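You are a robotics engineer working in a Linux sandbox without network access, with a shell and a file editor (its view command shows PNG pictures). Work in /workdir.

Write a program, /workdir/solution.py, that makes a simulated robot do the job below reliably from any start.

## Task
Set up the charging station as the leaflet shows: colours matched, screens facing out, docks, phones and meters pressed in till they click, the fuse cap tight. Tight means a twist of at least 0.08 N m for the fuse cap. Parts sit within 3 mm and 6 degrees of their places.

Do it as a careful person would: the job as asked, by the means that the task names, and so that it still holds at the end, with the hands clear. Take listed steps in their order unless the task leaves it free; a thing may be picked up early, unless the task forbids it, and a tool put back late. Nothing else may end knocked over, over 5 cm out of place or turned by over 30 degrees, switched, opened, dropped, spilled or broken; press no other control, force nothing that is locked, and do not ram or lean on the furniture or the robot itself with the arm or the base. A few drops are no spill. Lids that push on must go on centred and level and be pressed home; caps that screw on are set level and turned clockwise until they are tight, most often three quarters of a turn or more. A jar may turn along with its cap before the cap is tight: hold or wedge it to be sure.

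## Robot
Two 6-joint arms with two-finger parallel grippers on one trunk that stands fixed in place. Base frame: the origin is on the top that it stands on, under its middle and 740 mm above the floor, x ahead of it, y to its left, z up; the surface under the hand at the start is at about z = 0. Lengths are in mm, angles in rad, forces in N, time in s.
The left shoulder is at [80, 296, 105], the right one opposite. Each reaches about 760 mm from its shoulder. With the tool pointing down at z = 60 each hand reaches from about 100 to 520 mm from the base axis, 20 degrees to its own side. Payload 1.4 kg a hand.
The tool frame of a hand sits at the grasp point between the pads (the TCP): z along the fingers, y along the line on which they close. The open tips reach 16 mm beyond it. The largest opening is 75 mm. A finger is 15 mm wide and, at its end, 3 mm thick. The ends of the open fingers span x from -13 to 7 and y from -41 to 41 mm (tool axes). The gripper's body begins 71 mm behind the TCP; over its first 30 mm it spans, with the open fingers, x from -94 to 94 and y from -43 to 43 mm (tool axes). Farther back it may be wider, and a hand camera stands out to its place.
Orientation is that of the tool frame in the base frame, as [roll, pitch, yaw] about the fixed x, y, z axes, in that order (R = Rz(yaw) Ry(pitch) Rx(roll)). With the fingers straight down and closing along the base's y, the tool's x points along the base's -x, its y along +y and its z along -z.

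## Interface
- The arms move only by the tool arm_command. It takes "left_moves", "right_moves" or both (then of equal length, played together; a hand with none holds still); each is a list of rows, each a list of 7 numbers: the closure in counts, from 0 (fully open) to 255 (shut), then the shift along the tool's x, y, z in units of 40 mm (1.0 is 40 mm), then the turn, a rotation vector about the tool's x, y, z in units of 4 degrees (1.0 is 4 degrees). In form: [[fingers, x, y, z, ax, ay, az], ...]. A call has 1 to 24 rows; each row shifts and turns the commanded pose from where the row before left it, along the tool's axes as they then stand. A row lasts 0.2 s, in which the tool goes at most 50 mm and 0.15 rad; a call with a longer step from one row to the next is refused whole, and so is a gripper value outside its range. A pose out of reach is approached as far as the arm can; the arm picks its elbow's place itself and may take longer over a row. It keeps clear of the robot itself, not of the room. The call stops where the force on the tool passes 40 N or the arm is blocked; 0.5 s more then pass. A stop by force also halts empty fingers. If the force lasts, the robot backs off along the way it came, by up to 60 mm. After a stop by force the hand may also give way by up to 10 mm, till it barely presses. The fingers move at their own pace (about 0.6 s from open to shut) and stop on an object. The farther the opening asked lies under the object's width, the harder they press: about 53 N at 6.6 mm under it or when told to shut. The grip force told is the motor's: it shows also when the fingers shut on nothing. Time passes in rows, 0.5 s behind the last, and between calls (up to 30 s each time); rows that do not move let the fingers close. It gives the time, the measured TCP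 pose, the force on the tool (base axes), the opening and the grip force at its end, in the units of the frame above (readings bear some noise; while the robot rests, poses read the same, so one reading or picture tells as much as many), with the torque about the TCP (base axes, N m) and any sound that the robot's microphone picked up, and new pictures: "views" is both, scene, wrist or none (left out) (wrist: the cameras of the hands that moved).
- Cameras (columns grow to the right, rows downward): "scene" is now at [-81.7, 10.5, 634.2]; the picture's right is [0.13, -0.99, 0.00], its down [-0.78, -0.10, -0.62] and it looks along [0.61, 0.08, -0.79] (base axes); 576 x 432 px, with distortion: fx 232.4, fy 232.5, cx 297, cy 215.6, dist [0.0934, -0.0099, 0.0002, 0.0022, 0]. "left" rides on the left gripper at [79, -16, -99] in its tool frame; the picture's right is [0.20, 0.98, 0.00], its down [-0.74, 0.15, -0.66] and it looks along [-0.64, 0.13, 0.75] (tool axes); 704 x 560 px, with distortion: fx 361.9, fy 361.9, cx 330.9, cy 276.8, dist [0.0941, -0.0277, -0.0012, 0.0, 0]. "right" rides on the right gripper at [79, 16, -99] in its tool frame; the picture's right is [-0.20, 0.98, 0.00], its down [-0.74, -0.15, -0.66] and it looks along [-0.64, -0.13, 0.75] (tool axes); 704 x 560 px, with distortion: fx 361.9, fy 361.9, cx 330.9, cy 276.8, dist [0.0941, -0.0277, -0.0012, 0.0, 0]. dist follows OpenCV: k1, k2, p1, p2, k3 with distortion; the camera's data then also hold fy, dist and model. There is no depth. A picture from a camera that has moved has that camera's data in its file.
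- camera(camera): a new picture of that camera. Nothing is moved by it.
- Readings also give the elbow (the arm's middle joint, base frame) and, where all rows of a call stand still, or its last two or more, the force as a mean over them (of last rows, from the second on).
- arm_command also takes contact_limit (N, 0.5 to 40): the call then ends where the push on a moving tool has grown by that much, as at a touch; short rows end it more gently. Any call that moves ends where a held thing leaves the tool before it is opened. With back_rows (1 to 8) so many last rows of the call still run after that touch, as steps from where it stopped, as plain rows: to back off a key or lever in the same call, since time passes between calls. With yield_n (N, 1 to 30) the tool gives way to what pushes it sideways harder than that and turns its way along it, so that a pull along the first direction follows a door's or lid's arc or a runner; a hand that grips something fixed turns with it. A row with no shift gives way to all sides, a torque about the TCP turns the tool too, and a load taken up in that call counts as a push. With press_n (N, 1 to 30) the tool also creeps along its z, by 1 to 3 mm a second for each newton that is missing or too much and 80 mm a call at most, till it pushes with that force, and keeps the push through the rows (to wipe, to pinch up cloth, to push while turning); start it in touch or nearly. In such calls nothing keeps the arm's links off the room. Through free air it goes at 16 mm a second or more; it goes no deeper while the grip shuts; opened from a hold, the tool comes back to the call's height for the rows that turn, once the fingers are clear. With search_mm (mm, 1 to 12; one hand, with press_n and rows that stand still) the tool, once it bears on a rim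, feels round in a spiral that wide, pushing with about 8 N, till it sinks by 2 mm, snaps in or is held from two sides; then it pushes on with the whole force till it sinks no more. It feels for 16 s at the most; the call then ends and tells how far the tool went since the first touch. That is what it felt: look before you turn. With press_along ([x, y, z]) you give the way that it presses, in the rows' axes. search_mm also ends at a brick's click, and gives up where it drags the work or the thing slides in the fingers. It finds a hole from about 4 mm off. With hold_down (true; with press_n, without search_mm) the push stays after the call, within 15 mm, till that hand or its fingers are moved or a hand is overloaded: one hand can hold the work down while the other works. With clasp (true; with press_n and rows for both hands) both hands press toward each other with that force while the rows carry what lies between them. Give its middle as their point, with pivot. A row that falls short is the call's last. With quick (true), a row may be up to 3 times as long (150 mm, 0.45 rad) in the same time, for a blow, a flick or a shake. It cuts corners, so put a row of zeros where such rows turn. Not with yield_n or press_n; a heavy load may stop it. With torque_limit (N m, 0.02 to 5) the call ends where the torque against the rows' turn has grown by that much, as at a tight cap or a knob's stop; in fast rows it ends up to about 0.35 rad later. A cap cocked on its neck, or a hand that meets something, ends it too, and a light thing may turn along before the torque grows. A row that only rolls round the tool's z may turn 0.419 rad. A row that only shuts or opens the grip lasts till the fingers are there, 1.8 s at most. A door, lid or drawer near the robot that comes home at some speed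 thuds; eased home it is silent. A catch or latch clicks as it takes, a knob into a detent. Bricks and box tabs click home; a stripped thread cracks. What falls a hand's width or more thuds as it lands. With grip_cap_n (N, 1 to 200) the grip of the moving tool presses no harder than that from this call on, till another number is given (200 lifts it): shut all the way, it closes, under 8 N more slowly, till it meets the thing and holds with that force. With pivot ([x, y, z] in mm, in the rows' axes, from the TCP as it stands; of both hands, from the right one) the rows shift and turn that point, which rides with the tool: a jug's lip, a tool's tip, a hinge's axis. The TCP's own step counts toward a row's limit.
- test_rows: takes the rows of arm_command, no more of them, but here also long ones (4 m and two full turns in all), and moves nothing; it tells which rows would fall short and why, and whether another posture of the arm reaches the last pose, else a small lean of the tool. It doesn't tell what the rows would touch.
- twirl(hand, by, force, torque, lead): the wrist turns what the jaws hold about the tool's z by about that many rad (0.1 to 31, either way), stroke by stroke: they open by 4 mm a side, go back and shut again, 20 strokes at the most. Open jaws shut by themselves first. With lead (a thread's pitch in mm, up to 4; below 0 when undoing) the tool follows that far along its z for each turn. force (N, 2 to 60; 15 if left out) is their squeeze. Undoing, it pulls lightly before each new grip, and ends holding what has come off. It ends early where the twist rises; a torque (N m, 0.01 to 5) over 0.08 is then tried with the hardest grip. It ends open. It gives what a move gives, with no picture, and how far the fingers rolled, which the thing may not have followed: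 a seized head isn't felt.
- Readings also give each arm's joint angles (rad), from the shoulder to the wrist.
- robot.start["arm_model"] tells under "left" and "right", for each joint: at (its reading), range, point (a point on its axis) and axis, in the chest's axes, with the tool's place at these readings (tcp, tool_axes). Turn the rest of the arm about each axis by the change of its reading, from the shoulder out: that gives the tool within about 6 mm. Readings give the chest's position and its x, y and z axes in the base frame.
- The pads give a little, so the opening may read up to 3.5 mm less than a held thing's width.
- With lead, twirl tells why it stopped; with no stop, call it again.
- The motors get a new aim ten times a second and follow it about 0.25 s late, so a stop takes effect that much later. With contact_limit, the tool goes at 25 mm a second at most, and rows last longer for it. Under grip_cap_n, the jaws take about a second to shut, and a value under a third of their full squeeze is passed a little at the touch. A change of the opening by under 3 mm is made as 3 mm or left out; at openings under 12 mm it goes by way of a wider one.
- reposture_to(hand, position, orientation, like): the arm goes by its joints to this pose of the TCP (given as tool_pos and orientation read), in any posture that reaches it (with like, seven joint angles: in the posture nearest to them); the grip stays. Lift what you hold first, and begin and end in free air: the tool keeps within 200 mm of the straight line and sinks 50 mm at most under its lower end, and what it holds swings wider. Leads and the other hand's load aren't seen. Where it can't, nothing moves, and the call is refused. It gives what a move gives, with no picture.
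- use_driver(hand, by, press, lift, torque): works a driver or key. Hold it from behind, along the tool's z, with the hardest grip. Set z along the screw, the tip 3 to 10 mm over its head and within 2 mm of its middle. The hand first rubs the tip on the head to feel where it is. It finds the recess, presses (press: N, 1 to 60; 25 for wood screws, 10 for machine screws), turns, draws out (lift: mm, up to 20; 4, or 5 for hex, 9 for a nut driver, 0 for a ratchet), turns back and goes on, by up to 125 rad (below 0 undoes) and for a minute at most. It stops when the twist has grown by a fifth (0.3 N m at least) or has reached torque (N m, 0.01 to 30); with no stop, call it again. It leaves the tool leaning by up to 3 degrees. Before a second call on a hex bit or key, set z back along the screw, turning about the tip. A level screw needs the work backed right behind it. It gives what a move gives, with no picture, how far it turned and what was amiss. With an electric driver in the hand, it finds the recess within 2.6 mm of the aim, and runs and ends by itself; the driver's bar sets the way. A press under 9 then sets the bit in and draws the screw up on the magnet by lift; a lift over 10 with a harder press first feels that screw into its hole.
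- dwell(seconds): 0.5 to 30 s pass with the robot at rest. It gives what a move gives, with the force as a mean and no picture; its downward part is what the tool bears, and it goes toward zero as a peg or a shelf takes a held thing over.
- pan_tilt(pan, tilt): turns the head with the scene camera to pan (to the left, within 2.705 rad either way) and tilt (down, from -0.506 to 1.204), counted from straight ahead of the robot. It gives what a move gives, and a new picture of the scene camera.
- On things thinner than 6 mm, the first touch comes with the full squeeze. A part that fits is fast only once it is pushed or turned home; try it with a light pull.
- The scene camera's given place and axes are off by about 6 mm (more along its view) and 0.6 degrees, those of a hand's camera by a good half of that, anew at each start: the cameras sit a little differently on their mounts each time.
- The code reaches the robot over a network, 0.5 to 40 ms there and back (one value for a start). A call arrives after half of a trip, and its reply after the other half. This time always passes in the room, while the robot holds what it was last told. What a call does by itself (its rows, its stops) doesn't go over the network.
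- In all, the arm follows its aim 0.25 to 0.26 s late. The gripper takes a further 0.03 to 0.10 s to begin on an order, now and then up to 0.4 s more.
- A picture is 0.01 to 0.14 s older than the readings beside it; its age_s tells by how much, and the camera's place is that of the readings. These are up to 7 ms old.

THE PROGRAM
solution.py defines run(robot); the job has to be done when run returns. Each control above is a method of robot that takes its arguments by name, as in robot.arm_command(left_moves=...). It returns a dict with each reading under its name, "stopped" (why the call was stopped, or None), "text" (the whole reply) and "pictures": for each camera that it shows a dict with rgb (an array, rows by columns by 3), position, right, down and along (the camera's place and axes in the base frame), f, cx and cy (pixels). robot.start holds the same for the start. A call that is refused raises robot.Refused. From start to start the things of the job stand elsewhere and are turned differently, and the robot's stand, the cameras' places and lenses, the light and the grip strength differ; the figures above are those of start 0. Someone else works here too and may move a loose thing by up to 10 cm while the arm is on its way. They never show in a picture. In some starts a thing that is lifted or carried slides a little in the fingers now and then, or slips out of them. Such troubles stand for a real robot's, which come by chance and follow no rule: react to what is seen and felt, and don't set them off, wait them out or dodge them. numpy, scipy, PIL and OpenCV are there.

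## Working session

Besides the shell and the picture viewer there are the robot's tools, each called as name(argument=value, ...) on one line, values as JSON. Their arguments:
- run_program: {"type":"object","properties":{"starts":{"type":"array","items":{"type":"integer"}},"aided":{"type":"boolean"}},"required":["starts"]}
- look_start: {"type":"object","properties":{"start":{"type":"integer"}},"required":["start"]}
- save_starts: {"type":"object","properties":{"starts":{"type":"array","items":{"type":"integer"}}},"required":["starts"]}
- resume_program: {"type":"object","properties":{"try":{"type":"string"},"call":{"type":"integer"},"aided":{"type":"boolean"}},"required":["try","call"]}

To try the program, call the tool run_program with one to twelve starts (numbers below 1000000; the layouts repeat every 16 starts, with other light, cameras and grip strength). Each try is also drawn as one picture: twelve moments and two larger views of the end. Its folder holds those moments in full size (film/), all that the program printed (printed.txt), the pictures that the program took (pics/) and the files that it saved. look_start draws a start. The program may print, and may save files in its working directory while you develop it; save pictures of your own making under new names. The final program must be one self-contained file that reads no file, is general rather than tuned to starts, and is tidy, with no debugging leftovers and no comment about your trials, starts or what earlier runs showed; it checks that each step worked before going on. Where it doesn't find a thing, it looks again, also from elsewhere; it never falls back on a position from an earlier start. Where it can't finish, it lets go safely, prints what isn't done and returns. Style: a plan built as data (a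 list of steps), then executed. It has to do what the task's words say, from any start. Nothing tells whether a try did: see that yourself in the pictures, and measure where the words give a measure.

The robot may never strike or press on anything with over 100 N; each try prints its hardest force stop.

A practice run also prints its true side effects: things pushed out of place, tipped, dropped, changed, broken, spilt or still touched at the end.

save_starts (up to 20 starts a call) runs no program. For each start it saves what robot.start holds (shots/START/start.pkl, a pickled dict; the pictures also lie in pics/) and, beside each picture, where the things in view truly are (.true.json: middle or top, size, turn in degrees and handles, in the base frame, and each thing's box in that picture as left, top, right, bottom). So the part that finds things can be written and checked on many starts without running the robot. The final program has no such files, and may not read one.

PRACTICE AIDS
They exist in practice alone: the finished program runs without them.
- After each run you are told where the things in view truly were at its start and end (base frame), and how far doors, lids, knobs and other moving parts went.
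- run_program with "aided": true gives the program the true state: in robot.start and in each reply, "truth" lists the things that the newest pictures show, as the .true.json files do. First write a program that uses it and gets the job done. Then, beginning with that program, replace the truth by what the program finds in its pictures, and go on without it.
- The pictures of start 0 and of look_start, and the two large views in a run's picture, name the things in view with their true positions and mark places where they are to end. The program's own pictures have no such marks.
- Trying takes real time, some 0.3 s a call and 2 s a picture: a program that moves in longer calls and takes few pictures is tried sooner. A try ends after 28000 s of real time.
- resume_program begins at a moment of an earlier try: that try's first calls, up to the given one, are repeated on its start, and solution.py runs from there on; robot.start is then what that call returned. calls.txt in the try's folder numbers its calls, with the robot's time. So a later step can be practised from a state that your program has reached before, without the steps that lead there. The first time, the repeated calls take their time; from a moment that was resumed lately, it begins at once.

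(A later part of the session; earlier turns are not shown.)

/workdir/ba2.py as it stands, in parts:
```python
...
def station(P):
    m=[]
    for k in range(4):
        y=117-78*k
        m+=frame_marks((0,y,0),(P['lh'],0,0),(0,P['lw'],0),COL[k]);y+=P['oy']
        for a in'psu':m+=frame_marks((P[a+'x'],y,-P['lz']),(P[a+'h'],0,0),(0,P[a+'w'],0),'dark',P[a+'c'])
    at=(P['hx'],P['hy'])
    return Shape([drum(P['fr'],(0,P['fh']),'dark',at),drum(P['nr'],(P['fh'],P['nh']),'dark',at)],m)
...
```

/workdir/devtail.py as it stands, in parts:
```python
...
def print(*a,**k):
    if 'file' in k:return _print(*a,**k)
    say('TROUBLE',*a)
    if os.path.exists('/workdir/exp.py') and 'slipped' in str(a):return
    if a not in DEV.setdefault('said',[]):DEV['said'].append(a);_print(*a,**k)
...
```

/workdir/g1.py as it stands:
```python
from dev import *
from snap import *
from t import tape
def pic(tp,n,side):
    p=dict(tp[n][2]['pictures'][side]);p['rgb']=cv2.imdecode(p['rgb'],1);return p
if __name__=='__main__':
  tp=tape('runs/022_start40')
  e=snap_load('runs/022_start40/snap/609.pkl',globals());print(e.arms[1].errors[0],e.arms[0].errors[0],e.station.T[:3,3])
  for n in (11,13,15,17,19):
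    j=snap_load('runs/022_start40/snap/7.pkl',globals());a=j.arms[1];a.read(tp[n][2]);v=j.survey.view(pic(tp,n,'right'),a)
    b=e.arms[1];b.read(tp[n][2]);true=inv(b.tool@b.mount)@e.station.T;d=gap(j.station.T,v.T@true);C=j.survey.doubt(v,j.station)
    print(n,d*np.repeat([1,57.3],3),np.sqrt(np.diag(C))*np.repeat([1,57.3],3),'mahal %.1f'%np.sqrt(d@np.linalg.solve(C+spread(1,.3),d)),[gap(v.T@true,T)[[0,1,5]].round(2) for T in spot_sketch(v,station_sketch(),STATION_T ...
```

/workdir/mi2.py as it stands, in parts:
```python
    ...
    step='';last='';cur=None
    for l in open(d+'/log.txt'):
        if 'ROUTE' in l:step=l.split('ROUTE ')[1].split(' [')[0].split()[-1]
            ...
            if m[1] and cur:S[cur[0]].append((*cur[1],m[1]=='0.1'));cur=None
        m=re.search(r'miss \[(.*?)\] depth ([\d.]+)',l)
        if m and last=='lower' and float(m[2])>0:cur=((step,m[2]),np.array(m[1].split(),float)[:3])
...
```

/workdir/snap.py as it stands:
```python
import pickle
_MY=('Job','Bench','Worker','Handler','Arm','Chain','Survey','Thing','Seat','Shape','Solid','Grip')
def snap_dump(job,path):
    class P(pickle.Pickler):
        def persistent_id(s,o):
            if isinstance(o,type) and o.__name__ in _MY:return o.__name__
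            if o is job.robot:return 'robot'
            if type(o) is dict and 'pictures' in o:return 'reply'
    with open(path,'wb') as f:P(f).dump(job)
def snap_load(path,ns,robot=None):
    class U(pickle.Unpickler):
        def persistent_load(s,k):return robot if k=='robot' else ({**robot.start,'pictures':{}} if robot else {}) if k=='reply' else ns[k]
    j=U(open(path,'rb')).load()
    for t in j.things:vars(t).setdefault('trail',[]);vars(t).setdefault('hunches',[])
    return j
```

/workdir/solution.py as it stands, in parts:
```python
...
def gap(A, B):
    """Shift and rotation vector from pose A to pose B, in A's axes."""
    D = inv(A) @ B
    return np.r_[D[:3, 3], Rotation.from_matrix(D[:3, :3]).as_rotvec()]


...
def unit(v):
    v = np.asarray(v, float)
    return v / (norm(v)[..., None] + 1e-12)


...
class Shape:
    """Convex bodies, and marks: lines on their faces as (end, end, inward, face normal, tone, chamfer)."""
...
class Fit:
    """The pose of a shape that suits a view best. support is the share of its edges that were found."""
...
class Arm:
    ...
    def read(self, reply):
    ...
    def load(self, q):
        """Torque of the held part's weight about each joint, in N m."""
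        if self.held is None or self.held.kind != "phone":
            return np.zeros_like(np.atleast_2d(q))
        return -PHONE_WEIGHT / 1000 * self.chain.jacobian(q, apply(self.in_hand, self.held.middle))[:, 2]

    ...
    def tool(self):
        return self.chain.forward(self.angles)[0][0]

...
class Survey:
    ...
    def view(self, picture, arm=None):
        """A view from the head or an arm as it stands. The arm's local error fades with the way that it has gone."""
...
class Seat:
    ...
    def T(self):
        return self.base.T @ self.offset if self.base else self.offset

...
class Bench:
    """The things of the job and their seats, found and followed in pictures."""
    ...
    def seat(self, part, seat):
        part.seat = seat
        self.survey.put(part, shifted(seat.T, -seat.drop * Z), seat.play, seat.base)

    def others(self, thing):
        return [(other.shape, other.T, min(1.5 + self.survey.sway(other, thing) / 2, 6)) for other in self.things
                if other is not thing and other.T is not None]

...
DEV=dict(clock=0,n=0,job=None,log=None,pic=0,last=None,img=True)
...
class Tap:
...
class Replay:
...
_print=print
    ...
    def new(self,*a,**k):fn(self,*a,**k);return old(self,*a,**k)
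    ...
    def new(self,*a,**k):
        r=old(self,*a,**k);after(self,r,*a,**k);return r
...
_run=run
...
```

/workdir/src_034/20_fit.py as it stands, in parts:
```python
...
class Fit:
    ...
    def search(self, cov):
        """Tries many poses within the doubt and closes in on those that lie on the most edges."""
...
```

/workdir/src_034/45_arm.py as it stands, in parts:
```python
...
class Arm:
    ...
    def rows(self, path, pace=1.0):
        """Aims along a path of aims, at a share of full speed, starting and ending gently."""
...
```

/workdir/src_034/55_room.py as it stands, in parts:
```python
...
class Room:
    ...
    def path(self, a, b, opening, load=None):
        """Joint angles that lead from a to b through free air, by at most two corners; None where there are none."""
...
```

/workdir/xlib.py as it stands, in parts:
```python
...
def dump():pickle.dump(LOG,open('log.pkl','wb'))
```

View /workdir/v/a.png

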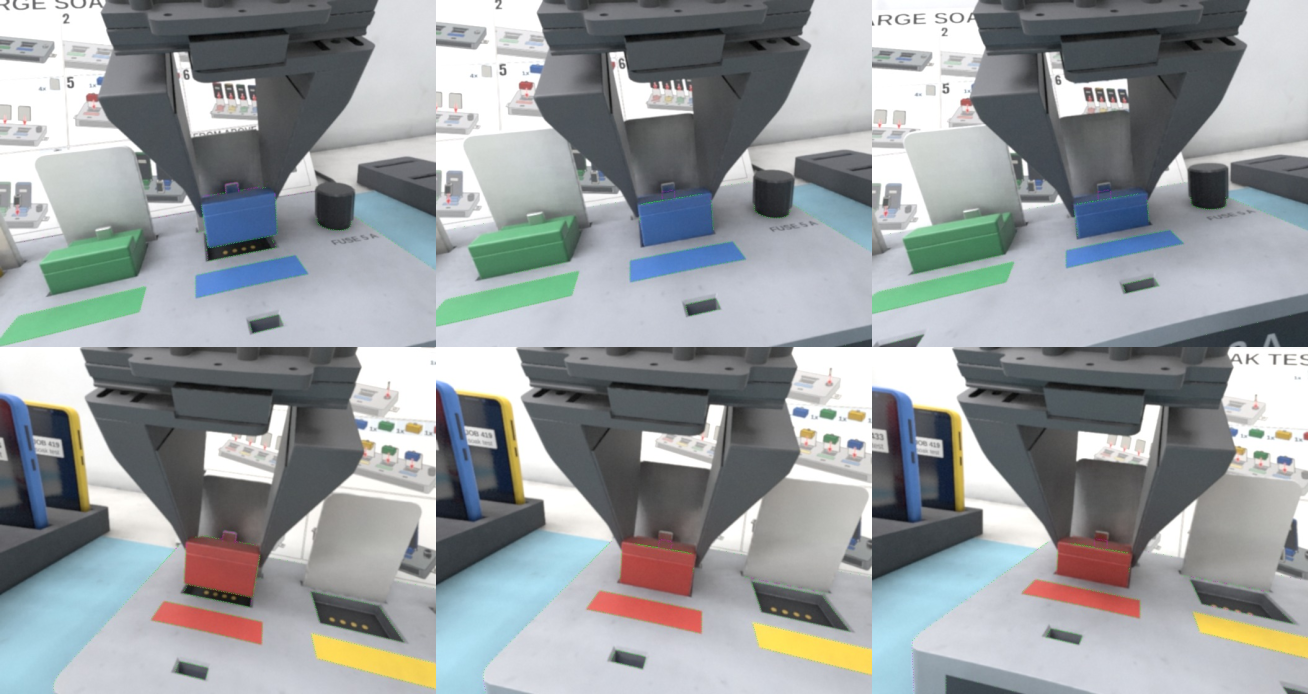

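```bash
cd /workdir && cat > /tmp/sl3.py <<'EOF'
import re,glob,os,collections
import numpy as np
tot=collections.Counter();rows=[]
for d in sorted(glob.glob('/workdir/runs/029_*')+glob.glob('/workdir/runs/03[3-9]_*')):
    if os.path.exists(d+'/exp.py') or not os.path.exists(d+'/log.txt'):continue
    part=None;last=None
    for l in open(d+'/log.txt'):
        m=re.match(r'\s*([\d.]+) #(\d+) (.*)',l)
        if not m:continue
        t,n,x=float(m[1]),int(m[2]),m[3].strip()
        if x.startswith('ROUTE'):part=x[6:x.index('[')].split()[-1]
        w=x.split()[0]
        if w in('lower','wiggle','press','move'):last=w
        if x.startswith('held True') and last!='move':
            v=np.array(re.search(r'\[(.*)\]',x)[1].split(),float);tot[part,last]+=1
            if abs(v[2])>2.5 or abs(v[4])>4:rows.append((part,last,os.path.basename(d),n,x[10:]))
print(tot)
for r in sorted(rows):
    if r[1]!='press':print(*r)
print(collections.Counter(r[0] for r in rows if r[1]=='press'))
EOF
python /tmp/sl3.py | cut -c1-400 | head -70; sed -n '/^class Edges/,$p' src/20_fit.py
```

```text
Counter({('rest', 'lower'): 284, ('rest', 'press'): 230, ('meter', 'lower'): 223, ('meter', 'press'): 214, ('phone', 'lower'): 212, ('rest', 'wiggle'): 194, ('dock', 'press'): 190, ('dock', 'lower'): 189, ('phone', 'press'): 188, ('phone', 'wiggle'): 130, ('meter', 'wiggle'): 118, ('dock', 'wiggle'): 72, ('fuse', 'lower'): 54, ('fuse', 'wiggle'): 37})
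dock lower 029_start49 236 118 0.85 [ 0.01  0.05 -2.99  0.05  0.08  0.31]
dock lower 029_start53 362 128 0.85 [-0.51  0.2  -3.1   0.18  1.02  0.45]
dock lower 029_start54 383 99 0.77 [-0.01 -0.03 -2.69  0.31 -0.54 -0.49]
dock lower 029_start56 329 133 0.86 [-0.7  -0.13 -2.79 -0.1   1.56  0.01]
dock lower 029_start57 259 97 0.81 [ 0.29 -0.04 -2.79 -0.31 -0.64 -0.03]
dock lower 029_start58 226 108 0.82 [-0.99 -0.35 -3.33 -0.23  1.48 -0.62]
dock lower 029_start58 271 103 0.82 [-0.06  0.02 -2.75  0.02  0.11  0.36]
dock lower 029_start58 312 97 0.80 [-0.28  0.11 -2.91 -0.04 -0.29  0.1 ]
dock lower 029_start58 361 127 0.84 [-0.66  0.11 -2.91  0.12  0.26  0.21]
dock lower 029_start59 382 127 0.83 [-0.18 -0.   -3.33 -0.18  1.22  0.11]
dock lower 029_start59 431 126 0.86 [-0.6   0.18 -3.15  0.14  1.13  0.41]
dock lower 029_start60 424 125 0.85 [-0.42  0.26 -2.98  0.26  0.67  0.48]
dock lower 029_start61 329 107 0.82 [-1.33 -0.31  3.87 -0.66  3.82 -0.77]
dock lower 029_start61 358 127 0.84 [-0.55  0.09 -2.91  0.11  0.85 -0.25]
dock lower 033_start100 288 107 0.83 [-0.19 -0.11 -3.   -0.22  0.39 -0.15]
dock lower 033_start100 332 102 0.83 [-1.43 -0.33 -3.39 -0.17  2.43 -0.69]
dock lower 033_start100 377 121 0.83 [-0.11 -0.14 -2.52 -0.17 -0.47 -0.2 ]
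dock lower 033_start113 339 100 0.82 [-0.34  0.19 -2.94  0.21  0.58  0.19]
dock lower 033_start114 297 96 0.79 [-0.29 -0.08 -2.81 -0.02 -0.21  0.28]
dock lower 033_start114 327 102 0.78 [-0.99  0.36 -2.78  0.27  0.3   0.04]
dock lower 033_start114 369 128 0.84 [-0.32 -0.14 -2.84 -0.25 -0.02  0.1 ]
dock lower 033_start115 361 96 0.80 [ 0.04  0.01 -3.02  0.15 -0.49 -0.03]
dock lower 033_start116 374 131 0.85 [-0.77 -0.17 -2.64 -0.25  1.49 -0.16]
dock lower 033_start117 302 96 0.80 [-0.17  0.18 -2.8   0.22 -0.36  0.11]
dock lower 033_start117 329 102 0.80 [-0.34 -0.24 -2.73 -0.26 -0.25 -0.  ]
dock lower 033_start117 359 96 0.81 [ 0.01  0.08 -2.73  0.07 -0.29  0.17]
dock lower 033_start118 412 119 0.85 [-1.7   0.29 -4.27  0.36  4.42  0.61]
dock lower 033_start121 246 136 0.86 [-0.63 -0.06 -2.97 -0.06  1.66  0.16]
dock lower 034_start100 294 119 0.85 [-0.09  0.01 -2.96 -0.    0.33 -0.03]
dock lower 034_start116 307 127 0.85 [-0.73 -0.08 -2.62  0.1   1.14  0.31]
dock lower 034_start123 294 108 0.81 [-2.5  -0.64 -4.45 -1.18  6.02 -1.23]
dock lower 034_start123 326 125 0.85 [-0.97 -0.14 -3.46 -0.32  2.4   0.16]
dock lower 034_start123 394 129 0.84 [-1.19 -0.36 -3.29 -0.08  1.27 -0.37]
dock lower 034_start124 329 130 0.85 [-0.64 -0.09 -3.04 -0.04  1.44  0.08]
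dock lower 034_start124 376 127 0.85 [-0.05  0.1  -2.82  0.23 -0.09 -0.14]
dock lower 034_start125 250 129 0.85 [-0.7  -0.1  -2.98 -0.13  1.52 -0.05]
dock lower 034_start125 290 125 0.85 [-0.38 -0.12 -3.07 -0.16  1.12 -0.13]
dock lower 034_start128 337 101 0.79 [ 0.05 -0.02 -3.08  0.09 -0.59 -0.05]
dock lower 034_start128 364 108 0.83 [-1.38 -0.22 -4.47 -0.38  3.23 -0.03]
dock lower 034_start129 238 102 0.82 [-1.03 -0.35 -3.81 -0.57  1.83 -0.68]
dock lower 034_start129 320 121 0.85 [-1.37  0.34 -4.44  0.55  4.14  1.01]
dock lower 034_start129 344 120 0.85 [-2.43  0.45 -4.44  0.51  5.38  1.23]
dock lower 034_start135 407 123 0.85 [-0.2  -0.05 -2.97 -0.06  0.46  0.  ]
dock lower 034_start135 456 127 0.85 [-0.31 -0.02 -3.21  0.    1.11  0.18]
dock lower 035_start119 363 122 0.85 [-0.71 -0.28 -3.09 -0.4   1.64 -0.66]
dock lower 035_start133 293 101 0.81 [-0.32 -0.13 -2.77 -0.24 -0.21  0.23]
dock lower 035_start133 355 99 0.82 [-0.23 -0.33 -2.8   0.02 -0.44  0.4 ]
dock lower 035_start133 383 110 0.81 [-1.64  0.32 -4.44  0.58  4.31  0.94]
dock lower 035_start134 303 98 0.82 [-0.16 -0.02 -2.66  0.07 -0.26  0.22]
dock lower 035_start134 349 90 0.80 [ 0.19 -0.09 -2.86 -0.18 -0.36 -0.09]
dock lower 035_start134 397 128 0.85 [-0.59  0.21 -3.    0.14  1.08  0.28]
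dock lower 035_start136 361 123 0.85 [-0.17 -0.07 -2.56 -0.19 -0.4   0.14]
dock lower 035_start136 421 97 0.81 [-0.23  0.13 -2.68  0.19 -0.21 -0.13]
dock lower 035_start137 305 119 0.84 [-1.08 -0.11 -4.21 -0.11  2.77 -0.27]
dock lower 035_start137 333 129 0.84 [-0.91  0.28 -2.8   0.21  0.81 -0.05]
dock lower 035_start138 237 131 0.85 [-0.65 -0.06 -2.85 -0.28  1.14  0.37]
dock lower 035_start138 281 132 0.86 [-0.61 -0.19 -3.01 -0.11  0.95 -0.45]
dock lower 035_start138 327 128 0.83 [ 0.2  -0.05 -2.74 -0.04 -0.33 -0.19]
dock lower 035_start139 295 120 0.85 [-0.6  -0.09 -3.12 -0.07  1.02  0.13]
dock lower 035_start139 342 93 0.81 [-0.09 -0.16 -3.3  -0.26 -0.75 -0.18]
dock lower 035_start139 372 94 0.82 [-0.21 -0.09 -2.72 -0.05 -0.5  -0.12]
dock lower 035_start139 398 100 0.83 [-1.21 -0.28 -4.09 -0.31  2.54 -0.55]
dock lower 035_start140 418 97 0.81 [-0.17  0.16 -2.62  0.38 -0.46 -0.06]
dock lower 035_start141 235 126 0.85 [-0.36 -0.17 -2.83 -0.31  0.56 -0.22]
dock lower 035_start141 279 128 0.85 [ 0.05  0.   -2.81 -0.02 -0.21  0.36]
dock lower 035_start141 309 106 0.81 [-0.6   0.09 -2.74  0.2   0.96 -0.54]
dock wiggle 029_start49 356 102 0.81 [-2.21  0.89 -3.94  1.29  4.09  2.16]
dock wiggle 029_start54 432 120 0.82 [-0.51  0.17 -3.18  0.18  1.35  0.6 ]
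dock wiggle 033_start116 306 117 0.79 [-0.79 -0.27 -4.05 -0.59  1.6   0.01]
class Edges:
    """Points on the lines of a shape that a view should show, and how they move with the shape's pose."""

    def __init__(self, view, shape, T, others, spacing):
        self.view, self.count = view, 0
        to_camera = inv(view.T) @ T
        eye = inv(to_camera)[:3, 3]
        lines = shape.lines(eye)
        if not lines:
            return
        a, b, inward = (np.array([line[k] for line in lines]) for k in range(3))
        pixel = norm((a + b) / 2 - eye) / view.focus[0]
        length = norm(np.cross(b - a, unit(a - eye))) / pixel
        is_mark = np.array([line[4] < 0 for line in lines])
        counts = np.clip(np.round(length / spacing), length > 1.2, 60).astype(int)
        line = np.repeat(np.arange(len(lines)), counts)
        share = np.concatenate([(np.arange(n) + 0.5) / max(n, 1) for n in counts])
        trim = np.where(is_mark, np.minimum(1.5 / (length + 1e-6), 0.3), 0)[line]
        P = a[line] + (b - a)[line] * (trim + share * (1 - 2 * trim))[:, None]
        out = unit(np.cross((b - a)[line], P - eye))
        out *= -np.sign((out * inward[line]).sum(1))[:, None] * pixel[line, None]
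        Q = apply(to_camera, P)
        keep = (Q[:, 2] > 20) & view.holds(view.lens(Q))
        self.total = len(P)
        owner = np.array([item[4] for item in lines])[line]
        tone = np.array([item[3] for item in lines])[line]
        for i, solid in enumerate(shape.solids):
            keep &= (owner == i) | ~solid.hides(eye, P + unit(eye - P) * np.where(owner < 0, 2.5, 0.3)[:, None])
            if solid.tone:
                backed = solid.hides(eye, eye + 3 * (P + 1.5 * out - eye))
                keep &= (owner == i) | (owner < 0) | (tone != solid.tone) | ~backed
        keep[keep] = ~view.hidden(apply(T, P[keep]), others)
        self.count = int(keep.sum())
        if not self.count:
            return
        P, Q, out, self.line, self.tone = P[keep], Q[keep], out[keep], line[keep], tone[keep]
        self.uv = view.lens(Q)
        R = to_camera[:3, :3]
        along = unit(view.lens(Q + 0.1 * unit(b - a)[self.line] @ R.T) - self.uv)
        self.normal = along[:, ::-1] * (1, -1)
        self.normal *= np.sign(((view.lens(Q + out @ R.T) - self.uv) * self.normal).sum(1))[:, None]
        slope = np.stack([((view.lens(Q + 0.01 * R[:, k]) - self.uv) * self.normal).sum(1) for k in range(3)], 1) * 100
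        self.J = np.c_[slope, np.cross(P, slope)]
        self.weight = 1 / np.sqrt(np.bincount(self.line)[self.line] * 0.25 + 1)

    def strength(self, reach):
        """How much of the expected edge there is at each whole pixel from -reach to reach outward."""
        s = np.arange(-reach - 1, reach + 2)[None, :, None]
        line = self.uv[:, None] + s * self.normal[:, None]
        along = (self.normal[:, ::-1] * (1, -1))[:, None]
        colours = sum(self.view.sample(line + k * along) for k in (-1, 0, 1)) / 3
        change = colours[:, :-2] - colours[:, 2:]
        rise = np.einsum("nsc,nc->ns", change, np.array([TONES[t] for t in self.tone]))
        rise = np.where(self.tone[:, None] == "any", np.sqrt(change ** 2 @ (0.5, 0.25, 0.25)), np.maximum(rise, 0))
        return rise / np.sqrt(np.maximum(colours[:, 1:-1].mean(2), 0.03) + 0.1) * self.view.holds(line[:, 1:-1], 0)

    def nearest(self, reach):
        """Offset and trust of the best edge within reach of each point."""
        S = self.strength(reach + 1)
        s = np.arange(-reach, reach + 1)
        peak = (S[:, 1:-1] >= S[:, :-2]) & (S[:, 1:-1] >= S[:, 2:])
        k = (S[:, 1:-1] * peak / (1 + (s / (0.6 * reach)) ** 2)).argmax(1)
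        i = np.arange(len(S))
        before, top, after = S[i, k], S[i, k + 1], S[i, k + 2]
        offset = s[k] + np.clip(0.5 * (before - after) / np.minimum(before - 2 * top + after, -1e-6), -0.6, 0.6)
        return offset, peak[i, k] * top ** 2 / (top ** 2 + 0.05 ** 2)


class Fit:
    """The pose of a shape that suits a view best. support is the share of its edges that were found."""

    def __init__(self, view, shape, T, cov, others=(), search=True):
        self.view, self.shape, self.others = view, shape, others
        self.guess, self.prior = T, np.linalg.inv(cov + 1e-10 * np.eye(6))
        self.T, self.cov, self.info = T, cov, np.zeros((6, 6))
        self.count, self.found, self.support, self.seen = 0, 0, 0.0, 0.0
        if search:
            self.search(cov)
            self.search(cov * 0.15)
        for reach, width in ((4, 1.5), (2, 0.7), (2, 0.45)):
            self.refine(reach, width)

    def search(self, cov):
        """Tries many poses within the doubt and closes in on those that lie on the most edges."""
        edges = Edges(self.view, self.shape, self.T, self.others, 4.0)
        if edges.count < 6:
            return
        root = np.linalg.cholesky(cov + 1e-10 * np.eye(6))
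        J = (edges.J @ root).astype(np.float32)
        sway = np.percentile(norm(J), 90)
        reach = int(np.clip(3 * sway + 2, 4, 70))
        S = edges.strength(reach)
        S = (S ** 2 / (S ** 2 + 0.08 ** 2) * edges.weight[:, None] ** 0.5).astype(np.float32)
        start = np.linalg.solve(root, gap(self.guess, self.T))
        rows = (np.arange(edges.count) * (2 * reach + 1))[None]
        chance = np.random.default_rng(0)
        tries = chance.standard_normal((1500, 6)) * chance.uniform(0.3, 1.4, (1500, 1))
        tries[0] = 0
        prior = root.T @ self.prior @ root
        for blur in np.geomspace(max(sway / 3, 0.8), 0.6, 5):
            soft = np.maximum(cv2.GaussianBlur(S, (2 * int(2.5 * blur) + 1, 1), blur) * (1 + blur / 2) ** 0.7, 0.7 * S)
            soft[:, [0, -1]] = 0
            at = np.clip(np.rint(tries.astype(np.float32) @ J.T) + reach, 0, 2 * reach).astype(int)
            far = ((tries + start) @ prior * (tries + start)).sum(1)
            score = soft.ravel()[rows + at].mean(1) - 0.002 * far
            best = tries[np.argsort(-score)[:20]]
            shape = np.linalg.cholesky(np.linalg.inv(J.T @ J / (edges.count * (0.5 * blur) ** 2) + 4 * np.eye(6)))
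            tries = np.r_[best, best[chance.integers(0, 20, 500)] + chance.standard_normal((500, 6)) @ shape.T]
        self.T = self.T @ step(root @ best[0])

    def refine(self, reach, width):
        edges = Edges(self.view, self.shape, self.T, self.others, 2.5)
        self.count = edges.count
        if edges.count < 6:
            self.found, self.support = 0, 0.0
            return
        offset, trust = edges.nearest(reach)
        drift, d = gap(self.guess, self.T), np.zeros(6)
        for _ in range(5):
            miss = offset - edges.J @ d
            w = trust * edges.weight ** 2 / (1 + (miss / width) ** 2) ** 2 / 0.3 ** 2
            self.info = edges.J.T @ (w[:, None] * edges.J)
            self.cov = np.linalg.inv(self.info + self.prior)
            d = self.cov @ (edges.J.T @ (w * offset) - self.prior @ drift)
        self.T = self.T @ step(d)
        self.hits = (abs(offset - edges.J @ d) < 1.0) & (trust > 0.3)
        self.found, self.support, self.seen = self.hits.sum(), self.hits.mean(), edges.count / edges.total
```

```bash
cd /workdir && python - <<'EOF'
import cv2,numpy as np
out=[]
for d,n in (('035_start133',381),('035_start133',383),('035_start134',303),('035_start134',397)):
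    im=cv2.imread('runs/%s/dbg/%04d.jpg'%(d,n));h,w=im.shape[:2]
    cx=385 if im is not None else 0
    c=im[250:430,250:480]
    out.append(cv2.resize(c,None,fx=2.9,fy=2.9,interpolation=cv2.INTER_CUBIC))
cv2.imwrite('v/a.png',np.vstack([np.hstack(out[:2]),np.hstack(out[2:])]))
EOF
sed -n 1,60p src/20_fit.py | cut -c1-150
```

```text
# ---------------------------------------------------------------- fitting shapes to pictures

# A tone is a mix of red, green and blue that rises from outside an edge to inside it. "any" takes any change.
TONES = {
    "red": (0.8, -0.5, -0.3), "yellow": (0.4, 0.4, -0.8), "green": (-0.3, 0.8, -0.5), "blue": (-0.1, -0.7, 0.8),
    "dark": (-0.33, -0.34, -0.33), "light": (0.5, 0.3, 0.2), "any": (0, 0, 0),
}
COLOURS = ("red", "yellow", "green", "blue")
TONES.update({"not " + colour: tuple(-v for v in TONES[colour]) for colour in COLOURS})


class Shape:
    """Convex bodies, and marks: lines on their faces as (end, end, inward, face normal, tone, chamfer)."""

    def __init__(self, solids, marks=()):
        self.solids, self.marks = list(solids), list(marks)

    def __add__(self, other):
        return Shape(self.solids + other.solids, self.marks + other.marks)

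    def lines(self, eye):
        """The marks that face the eye and the outlines of the bodies."""
        found = []
        for a, b, inward, normal, tone, chamfer in self.marks:
            sight = unit(eye - (a + b) / 2)
            if sight @ normal > 0.12:
                sunk = chamfer * ((normal - inward) if sight @ (normal + inward) < 0 else 0)
                found.append((a + sunk, b + sunk, inward, tone, -1))
        for i, solid in enumerate(self.solids):
            if solid.tone:
                facing = solid.planes[:, :3] @ eye + solid.planes[:, 3] > 0
                for a, b in solid.ends[facing[solid.sides[:, 0]] != facing[solid.sides[:, 1]]]:
                    found.append((a, b, solid.middle - a, solid.tone, i))
        return found


def frame_marks(middle, u, v, tone, chamfer=0.0, corner=0.0):
    """The four sides of a rectangle with half sides u and v on a face with normal u x v."""
    middle, u, v = (np.array(w, float) for w in (middle, u, v))
    normal = unit(np.cross(u, v))
    middle = middle - chamfer * normal
    return [(middle + s * p - q, middle + s * p + q, -s * unit(p), normal, tone, chamfer)
            for p, q in ((u, v - corner * unit(v)), (v, u - corner * unit(u))) for s in (-1, 1)]


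def ring_marks(radius, z, tone, on_top=False):
    """A circle about the z axis: the rim of a drum's top, or a line round its side."""
    turns = np.arange(9) * np.pi / 4
    P = 1.04 * radius * np.c_[np.cos(turns), np.sin(turns), 0 * turns]
    return [(a + z * Z, b + z * Z, *((-unit(a + b), Z) if on_top else (-Z, unit(a + b))), tone, 0)
            for a, b in zip(P, P[1:])]


class View:
    """A picture with its lens. T is the camera's pose and cov its doubt."""

    def __init__(self, picture, gains=None):
        self.focus = np.array([picture["f"], picture.get("fy", picture["f"])], float)
```

View /workdir/v/a.png

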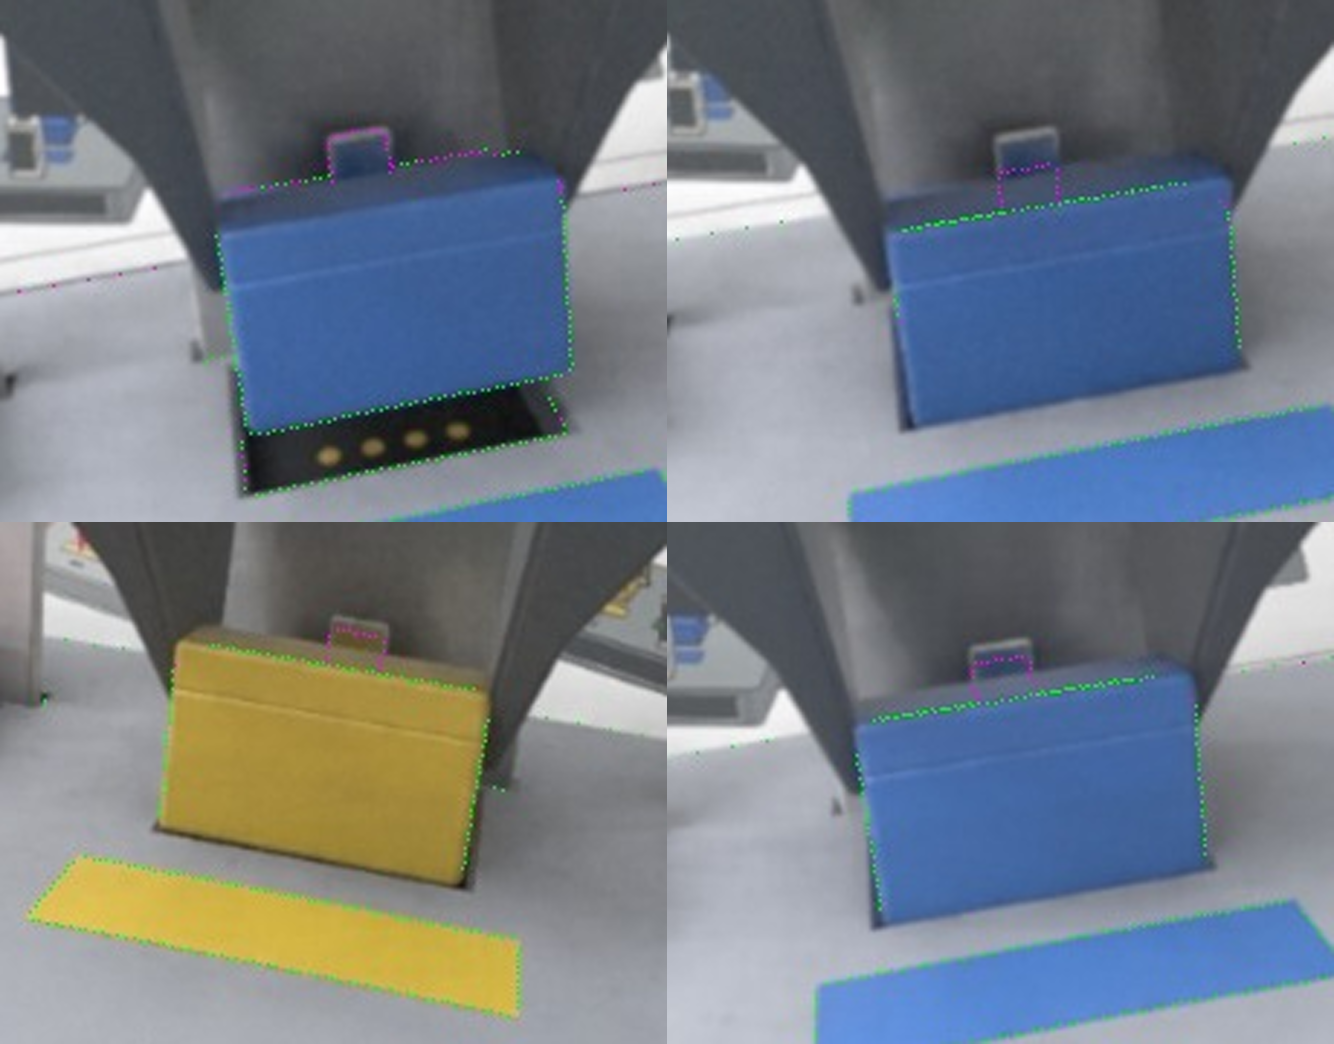

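```bash
cd /workdir && cat /tmp/rep.py; cat data.py | head -40; cat tb2.py | head -30
```

```text
import pickle,sys,numpy as np,cv2,os
d=sys.argv[1];os.makedirs('/tmp/rp',exist_ok=True);os.chdir('/tmp/rp')
g={};exec(open('/workdir/solution.py').read(),g);g['DEV']['log']=open('/tmp/rp/log','w');g['DEV']['img']=False
worst=[0,0]
def ga(s,name):
    def call(**k):
        n,k0,rep=pickle.load(s.f);assert n==name,(n,name,worst);worst[1]+=1
        for key in k0:
            if key.endswith('moves'):worst[0]=max(worst[0],abs(np.array(k[key])-np.array(k0[key])).max())
        for p in rep['pictures'].values():p['rgb']=cv2.imdecode(p['rgb'],1)
        return rep
    return call
g['Replay'].__getattr__=ga
r=g['Tap'](g['Replay'](d));exec(open(d+'/exp.py').read(),g)
try:g['experiment'](r,int(d.split('start')[-1]))
except EOFError:pass
print(worst)
from dev import *
RUNS=sorted(glob.glob('runs/00[67]_start*'),key=lambda d:int(d.split('start')[1])%16)
def load(d):return pickle.load(open(d+'/log.pkl','rb'))
def truths(L):
    out={}
    for e in L[1:]:
        for t in e['rep'].get('truth',[]):
            if not any(t['name']==o['name'] and norm(np.subtract(t['centre'],o['centre']))<15 for o in out.values()):out[len(out)]=t
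    return list(out.values())
def tpose(t):return flat_pose(*t['centre'][:2],t['foot_top_z'][0],np.radians(t['yaw']+90))
def scene(L,k=1):return [e for e in L if e['tag']=='scene'][k]['rep']['pictures']['scene']
from g1 import *
import glob,os
def snap(d,n):
    sn=max(x for x in [int(os.path.basename(p)[:-4]) for p in glob.glob('runs/%s/snap/*.pkl'%d)] if x<=n);return snap_load('runs/%s/snap/%d.pkl'%(d,sn),globals())
def look(d,n,bay,s0=None):
    tp=tape('runs/'+d);j=snap(d,s0 or n)
    for m in n if isinstance(n,range) else [n]:
      if m<len(tp):
       for a in j.arms:
        r=tp[m][2]
        if a.side in r['pictures'] and r[a.side+'_finger_gap']>74:
            a.held=None;a.read(r);a.reply={**r,'pictures':{a.side:pic(tp,m,a.side)}};v=j.hand_view(a);part=j.docks[bay];t0=time.time()
            for spot in j.blobs(v,part)[:2]:
                ok=j.identify(v,part,spot);print(d,m,spot.round(),ok,apply(part.T,part.middle).round(),'lean %.0f'%np.degrees(lean_of(part.T)),'%.0fs'%(time.time()-t0),[(t['centre'],t['tilt']) for t in r.get('truth') or [] if t['name']==part.name])
    return j
if __name__=='__main__':
  for d,n,bay in(('026_start40',230,'yellow'),('026_start47',176,'blue'),('026_start50',30,'red'),('026_start50',161,'blue')):
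    j=snap(d,n);t0=time.time()
    try:_,legs=j.route([j.docks[bay]],j.seats['dock',bay]);g,s=legs[0];print(d,g.arm.side,g.width,g.opening,apply(g.T,PINCH),s.T[:3,3],'%.0fs'%(time.time()-t0))
    except Trouble as e:print(d,e,'%.0fs'%(time.time()-t0))
  look('026_start35',range(31,42),'yellow',30);look('026_start35',range(186,205),'blue',185)
```

```bash
cd /workdir && cp solution.py /tmp/sol035.py && cat > /tmp/dk.py <<'EOF'
import pickle,sys,numpy as np,cv2,os,copy
d='/workdir/runs/'+sys.argv[1];os.makedirs('/tmp/rp',exist_ok=True);os.chdir('/tmp/rp')
exec(open('/tmp/sol035.py').read());DEV['log']=open('/tmp/rp/log'+sys.argv[1],'w');DEV['img']=False
def marked(sh):
    c=0.95/2
    return sh+Shape([],[(np.array([-14+c,-19,26.2-c]),np.array([-14+c,19,26.2-c]),-Z,unit(Z-X),'any',0)])
OUT=[]
_sh=Bench.see_held
def sh(b,view):
    a=view.arm
    if a.held.kind=='dock':
        keep=(a.in_hand,a.hold_doubt,a.held.shape);v2=copy.copy(view);v2.blinds=list(view.blinds);a.held.shape=marked(a.held.shape)
        loc=b.survey.locate;b.survey.locate=lambda v:None
        _sh(b,v2);alt=gap(keep[0],a.in_hand);fa=DEV['fits'][-1];a.in_hand,a.hold_doubt,a.held.shape=keep;del b.survey.locate
        _sh(b,view);old=gap(keep[0],a.in_hand);fo=DEV['fits'][-1]
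        OUT.append(('held',DEV['n'],old,alt,fo.support,fa.support,(a.tool@keep[0])[2,3]-b.station.T[2,3]))
    else:_sh(b,view)
Bench.see_held=sh
_see=Bench.see
def see(b,view,t):
    if t.kind=='dock' and t.T is not None:
        doubt=b.survey.doubt(view,t);fs=[Fit(view,s,t.T,2*doubt+4*t.roughness,b.others(t)) for s in (t.shape,marked(t.shape))]
        OUT.append(('see',DEV['n'],gap(t.T,fs[0].T),gap(t.T,fs[1].T),fs[0].support,fs[1].support,fs[0].count if t.seat.base is None else -fs[0].count))
    return _see(b,view,t)
Bench.see=see
try:_run(Tap(Replay(d)))
except Exception as e:_print('ended',repr(e)[:80],DEV['n'])
pickle.dump(OUT,open('/tmp/dk_%s.pkl'%sys.argv[1],'wb'))
EOF
time (for s in 133 134 138 139 141 137; do echo 035_start$s; done | OMP_NUM_THREADS=1 xargs -P2 -n1 python /tmp/dk.py)
python - <<'EOF'
import pickle,glob,numpy as np
np.set_printoptions(precision=2,suppress=True,linewidth=200)
O=sum([pickle.load(open(f,'rb')) for f in glob.glob('/tmp/dk_*.pkl')],[])
H=[o for o in O if o[0]=='held'];S=[o for o in O if o[0]=='see']
k=np.repeat([1,57.3],3)
for name,L in (('held low',[o for o in H if o[6]<2]),('held high',[o for o in H if o[6]>=2]),('see bench',[o for o in S if o[6]>20]),('see seated',[o for o in S if o[6]<-20])):
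    old=np.array([o[2]*k for o in L]);new=np.array([o[3]*k for o in L]);so=np.array([o[4] for o in L]);sn=np.array([o[5] for o in L])
    print(name,len(L),'\n rms old',np.sqrt((old**2).mean(0)),'new',np.sqrt((new**2).mean(0)),'\n support pct old',np.percentile(so,[2,10,50]),'new',np.percentile(sn,[2,10,50]),'big',(abs(old[:,2])>2).sum(),(abs(new[:,2])>2).sum())
EOF
```

```text
done
the red bay's back rest: the back rest slipped out of the hand
LOST back rest [ 413. -288.   37.] #134
done
done
done
the red phone: the red phone was not where it had been
done
done
held low 101 
 rms old [0.68 0.18 1.41 0.21 1.11 0.32] new [0.62 0.16 1.06 0.2  1.04 0.25] 
 support pct old [0.14 0.72 0.83] new [0.   0.   0.82] big 21 15
held high 51 
 rms old [0.32 0.12 0.19 0.21 0.67 0.29] new [0.85 0.14 0.22 0.2  1.85 0.34] 
 support pct old [0.   0.07 0.82] new [0.   0.69 0.84] big 0 0
see bench 81 
 rms old [1.08 1.09 0.97 0.56 0.59 0.41] new [1.14 1.08 0.95 0.56 1.04 0.44] 
 support pct old [0.72 0.83 0.89] new [0.67 0.71 0.89] big 5 5
see seated 111 
 rms old [0.6  0.42 0.52 0.44 0.55 0.46] new [0.63 0.4  0.51 0.33 1.36 0.41] 
 support pct old [0.58 0.78 0.88] new [0.57 0.79 0.88] big 0 0
real	3m27.686s
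user	6m37.782s
sys	0m1.970s
```

```bash
cd /workdir && python /tmp/sl3.py | grep -v "^dock lower" | cut -c1-300 | tail -n +2 | head -50
```

```text
dock wiggle 029_start49 356 102 0.81 [-2.21  0.89 -3.94  1.29  4.09  2.16]
dock wiggle 029_start54 432 120 0.82 [-0.51  0.17 -3.18  0.18  1.35  0.6 ]
dock wiggle 033_start116 306 117 0.79 [-0.79 -0.27 -4.05 -0.59  1.6   0.01]
dock wiggle 034_start129 269 74 0.76 [-0.21 -0.1  -3.8   0.   -0.52  0.13]
dock wiggle 035_start130 402 74 0.76 [-0.17 -0.18 -2.71 -0.06 -0.48 -0.22]
dock wiggle 035_start133 416 102 0.81 [-1.94  0.35 -4.21  0.36  3.87  1.05]
fuse wiggle 029_start63 26 20 0.80 [ 0.7   0.06  5.58 -0.19 -0.31 -0.08]
rest lower 029_start59 233 129 0.89 [-1.77  0.23 -0.16  0.71  4.28 -0.61]
rest lower 033_start116 182 92 0.39 [-1.28 -0.05  5.14 -0.13  0.47 -0.01]
rest lower 033_start120 183 139 0.87 [ 6.37  0.2   0.14 -0.05 -4.05  0.78]
rest lower 033_start120 241 142 0.83 [ 4.84 -0.29  0.36 -0.23 -4.54  0.41]
rest lower 033_start120 282 98 0.30 [-0.29  0.63 -4.03  0.65 -0.51  0.08]
rest lower 034_start126 170 111 0.58 [-1.57  1.09 -2.56  1.32  2.37 -0.52]
rest lower 034_start126 217 113 0.56 [-3.55  0.29 -0.49  0.57  5.17 -0.07]
rest lower 035_start131 266 133 0.87 [-0.94  0.16  0.51 -0.12  4.11 -2.27]
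rest lower 035_start140 240 132 0.49 [ 0.58 -0.58  3.29 -0.54 -1.56  0.35]
rest lower 035_start142 227 111 0.52 [-2.9   0.62 -1.74  0.92  4.06 -0.4 ]
rest wiggle 035_start131 267 123 0.78 [ 0.44 -0.21  2.59 -0.53 -0.19 -1.05]
Counter({'dock': 9, 'rest': 3})
```

```bash
cd /workdir && cat > /tmp/ck.py <<'EOF'
import re,glob,os,collections
import numpy as np
R=collections.defaultdict(list)
for d in sorted(glob.glob('/workdir/runs/03[3-9]_*')):
    if os.path.exists(d+'/exp.py') or not os.path.exists(d+'/log.txt'):continue
    part=None;snap=False;per=collections.defaultdict(list)
    for l in open(d+'/log.txt'):
        m=re.match(r'\s*([\d.]+) #(\d+) (.*)',l)
        if not m:continue
        x=m[3].strip()
        if x.startswith('ROUTE'):part=x[6:x.index('[')].split()[-1]
        if x.startswith('TEXT') and 'snap' in x:snap=True
        elif snap:
            snap=False;w=x.split()
            if w[0]=='press':
                z=float(re.search(r'\[(.*?)\]',x)[1].split()[2]);per[part].append('%s(%.0f)'%(w[1],z))
            else:per[part].append(w[0])
    print(os.path.basename(d),' | '.join(k[0]+': '+' '.join(v) for k,v in per.items()))
EOF
python /tmp/ck.py | cut -c1-200
```

```text
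033_start100 d: 14(-5) 22(-10) 18(-7) 22(-11) | p: 6(-0) 10(-0) 6(-1) 10(-1) | m: 26(-7) 22(-7) 22(-8) 18(-6)
033_start112 d: 26(-8) 14(-6) 22(-9) 18(-5) | p: 6(1) 10(-0) wiggle 14(-2) | m: 22(-7) 14(-2) 10(-3) 10(-3)
033_start113 d: 14(-4) 26(-13) 18(-6) 22(-12) | p: 14(-4) 14(-4) 10(-3) 14(-4) | m: 26(-12) 14(-3) 26(-11) 26(-10)
033_start114 d: 22(-9) 14(-5) 18(-8) 22(-12) | p: 6(-1) 6(-1) 14(-4) 6(-2) | m: 14(-3) 10(-3) 14(-3) 14(-2)
033_start115 d: 18(-7) 26(-12) 22(-10) 14(-3) | p: wiggle 10(-2) 10(-4) 6(-2) | m: 26(-10) 10(-2) 10(-3) 10(-3)
033_start116 d: 18(-10) 26(-10) 14(-4) 14(-2) | p: 10(1) 10(0) 6(-1) 10(-1) | m: 14(-3) 14(-4) 14(-3)
033_start117 d: 22(-10) 22(-12) 26(-15) 18(-8) | p: 10(-3) 10(-0) 10(-3) 10(-2) | m: 10(-2) 10(-2) 26(-12) 14(-4)
033_start118 d: 22(-10) 22(-11) 14(-3) 18(-9) | p: 10(-2) 14(-3) 10(-2) 10(-3) | m: 14(-3) 14(-4) 18(-7) 10(-3)
033_start119 d: 22(-9) 14(-2) 22(-10) 14(-3) | p: 14(-2) 10(-1) 10(-2) 6(-1) | m: 18(-8) 10(-2) 18(-8)
033_start120 d: 18(-8) 14(-3) 18(-6) 22(-7) | p: 10(-1) 10(-2) 10(-1) 10(-2) | m: 14(-4) 10(-3) 10(-1) 10(-1)
033_start121 d: 18(-9) 14(-5) 18(-11) 22(-13) | p: wiggle 6(0) 10(-3) wiggle | m: 14(-5) 22(-13) 22(-10) 18(-8)
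033_start127 d: 14(-2) 22(-8) 26(-9) 18(-5) | p: 14(-1) 10(-1) 10(-2) 10(-2) | m: 14(-2) 22(-7) 10(-1) 10(-2)
034_start100 d: 14(-1) 22(-10) 14(-1) 26(-8) | p: 6(1) 6(1) 6(-1) wiggle | m: 26(-8) 22(-7) 14(-2) 22(-11)
034_start116 d: 22(-7) 14(-4) 14(-3) 14(-3) | p: 6(1) 10(1) 10(-1) 10(-1) | m: 14(-2) 18(-7) 22(-7) 14(-3)
034_start119 
034_start122 d: 18(-5) 18(-5) 14(-3) 22(-9) | p: wiggle 10(-0) 10(-2) 10(-1) | m: 14(-4) 22(-11) 10(-2) 10(-2)
034_start123 d: 14(-5) 14(-2) 22(-12) 22(-10) | p: 10(-1) 10(-0) 10(-0) 10(-1) | m: 22(-7) 18(-7) 10(-3) 10(-2)
034_start124 d: 18(-6) 18(-9) 18(-8) 14(-3) | p: 10(-2) 14(-3) wiggle 10(-3) | m: 14(-4) 14(-4) 26(-13) 10(-3)
034_start125 d: 14(-6) 18(-8) 10(-1) 14(-2) | p: 10(-1) 10(-1) 10(-2) 10(-2) | m: 14(-3) 18(-6) 10(-2) 10(-2)
034_start126 d: 22(-9) 22(-9) 18(-7) 14(-3) | p: 6(-0) 10(-1) 6(-1) 10(-2) | m: 14(-3) 14(-4) 22(-10) 22(-10)
034_start128 d: 22(-10) 14(-6) 22(-12) 22(-14) | p: 6(-1) 10(0) 6(-1) 6(-1) | m: 14(-3) 22(-8) 14(-3) 14(-3)
034_start129 d: 26(-15) 30(-17) 18(-9) 34(-6) | p: 10(-2) 10(-1) wiggle 14(-4) | m: 10(-4) 14(-4) 14(-3) 14(-3)
034_start132 d: 14(-3) 14(-2) 14(-1) 18(-6) | p: 10(1) 10(1) 14(-2) 10(-1) | m: 26(-8) 14(-2) 22(-8) 10(-2)
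034_start135 d: 22(-10) 22(-9) 26(-13) 14(-6) | p: 14(-2) 10(-0) 10(-2) | m: 10(-2) 14(-3) 14(-4) 14(-2)
035_start119 d: 22(-9) 14(-3) 22(-13) 18(-7) | p: 10(-2) 10(-1) 10(-2) 10(-3) | m: 26(-9) 22(-9) 22(-10) 10(-2)
035_start130 d: 18(-8) 22(-10) 14(-3) 26(-15) | p: wiggle 10(-1) 14(-4) 10(-2) | m: 14(-3) 14(-4) 26(-11) 18(-5)
035_start131 d: 26(-12) 18(-6) 26(-15) 14(-3) | p: 6(-2) 14(-2) 14(-5) 10(-3) | m: 18(-5) 14(-4) 14(-4) 10(-2)
035_start133 d: 14(-6) 30(-6) 22(-13) 34(-7) | p: wiggle 10(-0) 10(-3) 14(-3) | m: 22(-9) 14(-3) 22(-12) 14(-4)
035_start134 d: 18(-6) 18(-9) 18(-7) 18(-7) | p: 10(-2) 6(-0) 14(-4) 10(-3) | m: 10(-2) 14(-3) 26(-12) 14(-4)
035_start136 d: 22(-9) 26(-9) 18(-7) 14(-4) | p: 10(-1) 6(1) 10(-2) 10(-2) | m: 22(-8) 22(-8) 14(-2) 22(-7)
035_start137 d: 18(-10) 14(-8) 14(-7) 18(-3) | p: 14(-4) 10(-1) 6(-1) 6(-2) | m: 18(-8) 10(-2) 18(-5) 10(-3)
035_start138 d: 26(-13) 18(-8) 22(-13) 18(-6) | p: 10(-1) 10(-1) 10(-2) 10(-2) | m: 10(-3) 14(-3) 22(-9) 22(-9)
035_start139 d: 14(-4) 26(-11) 18(-7) 14(-6) | p: 6(0) 10(0) 6(-1) 10(-2) | m: 22(-8) 14(-2) 10(-3) 14(-4)
035_start140 d: 18(-7) 22(-11) 18(-9) 22(-13) | p: 14(-3) 14(-4) 14(-5) 10(-4) | m: 18(-9) 26(-11) 10(-3) 18(-7)
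035_start141 d: 18(-8) 22(-13) 18(-8) 18(-7) | p: 10(-2) 6(-1) 10(-2) 10(-2) | m: 14(-3) 18(-6) 14(-5) 22(-9)
035_start142 d: 14(-3) 22(-9) 34(-2) 14(-3) | p: 14(-5) 10(-1) 10(-2) 6(-1) | m: 14(-3) 14(-3) 26(-10) 10(-2)
```

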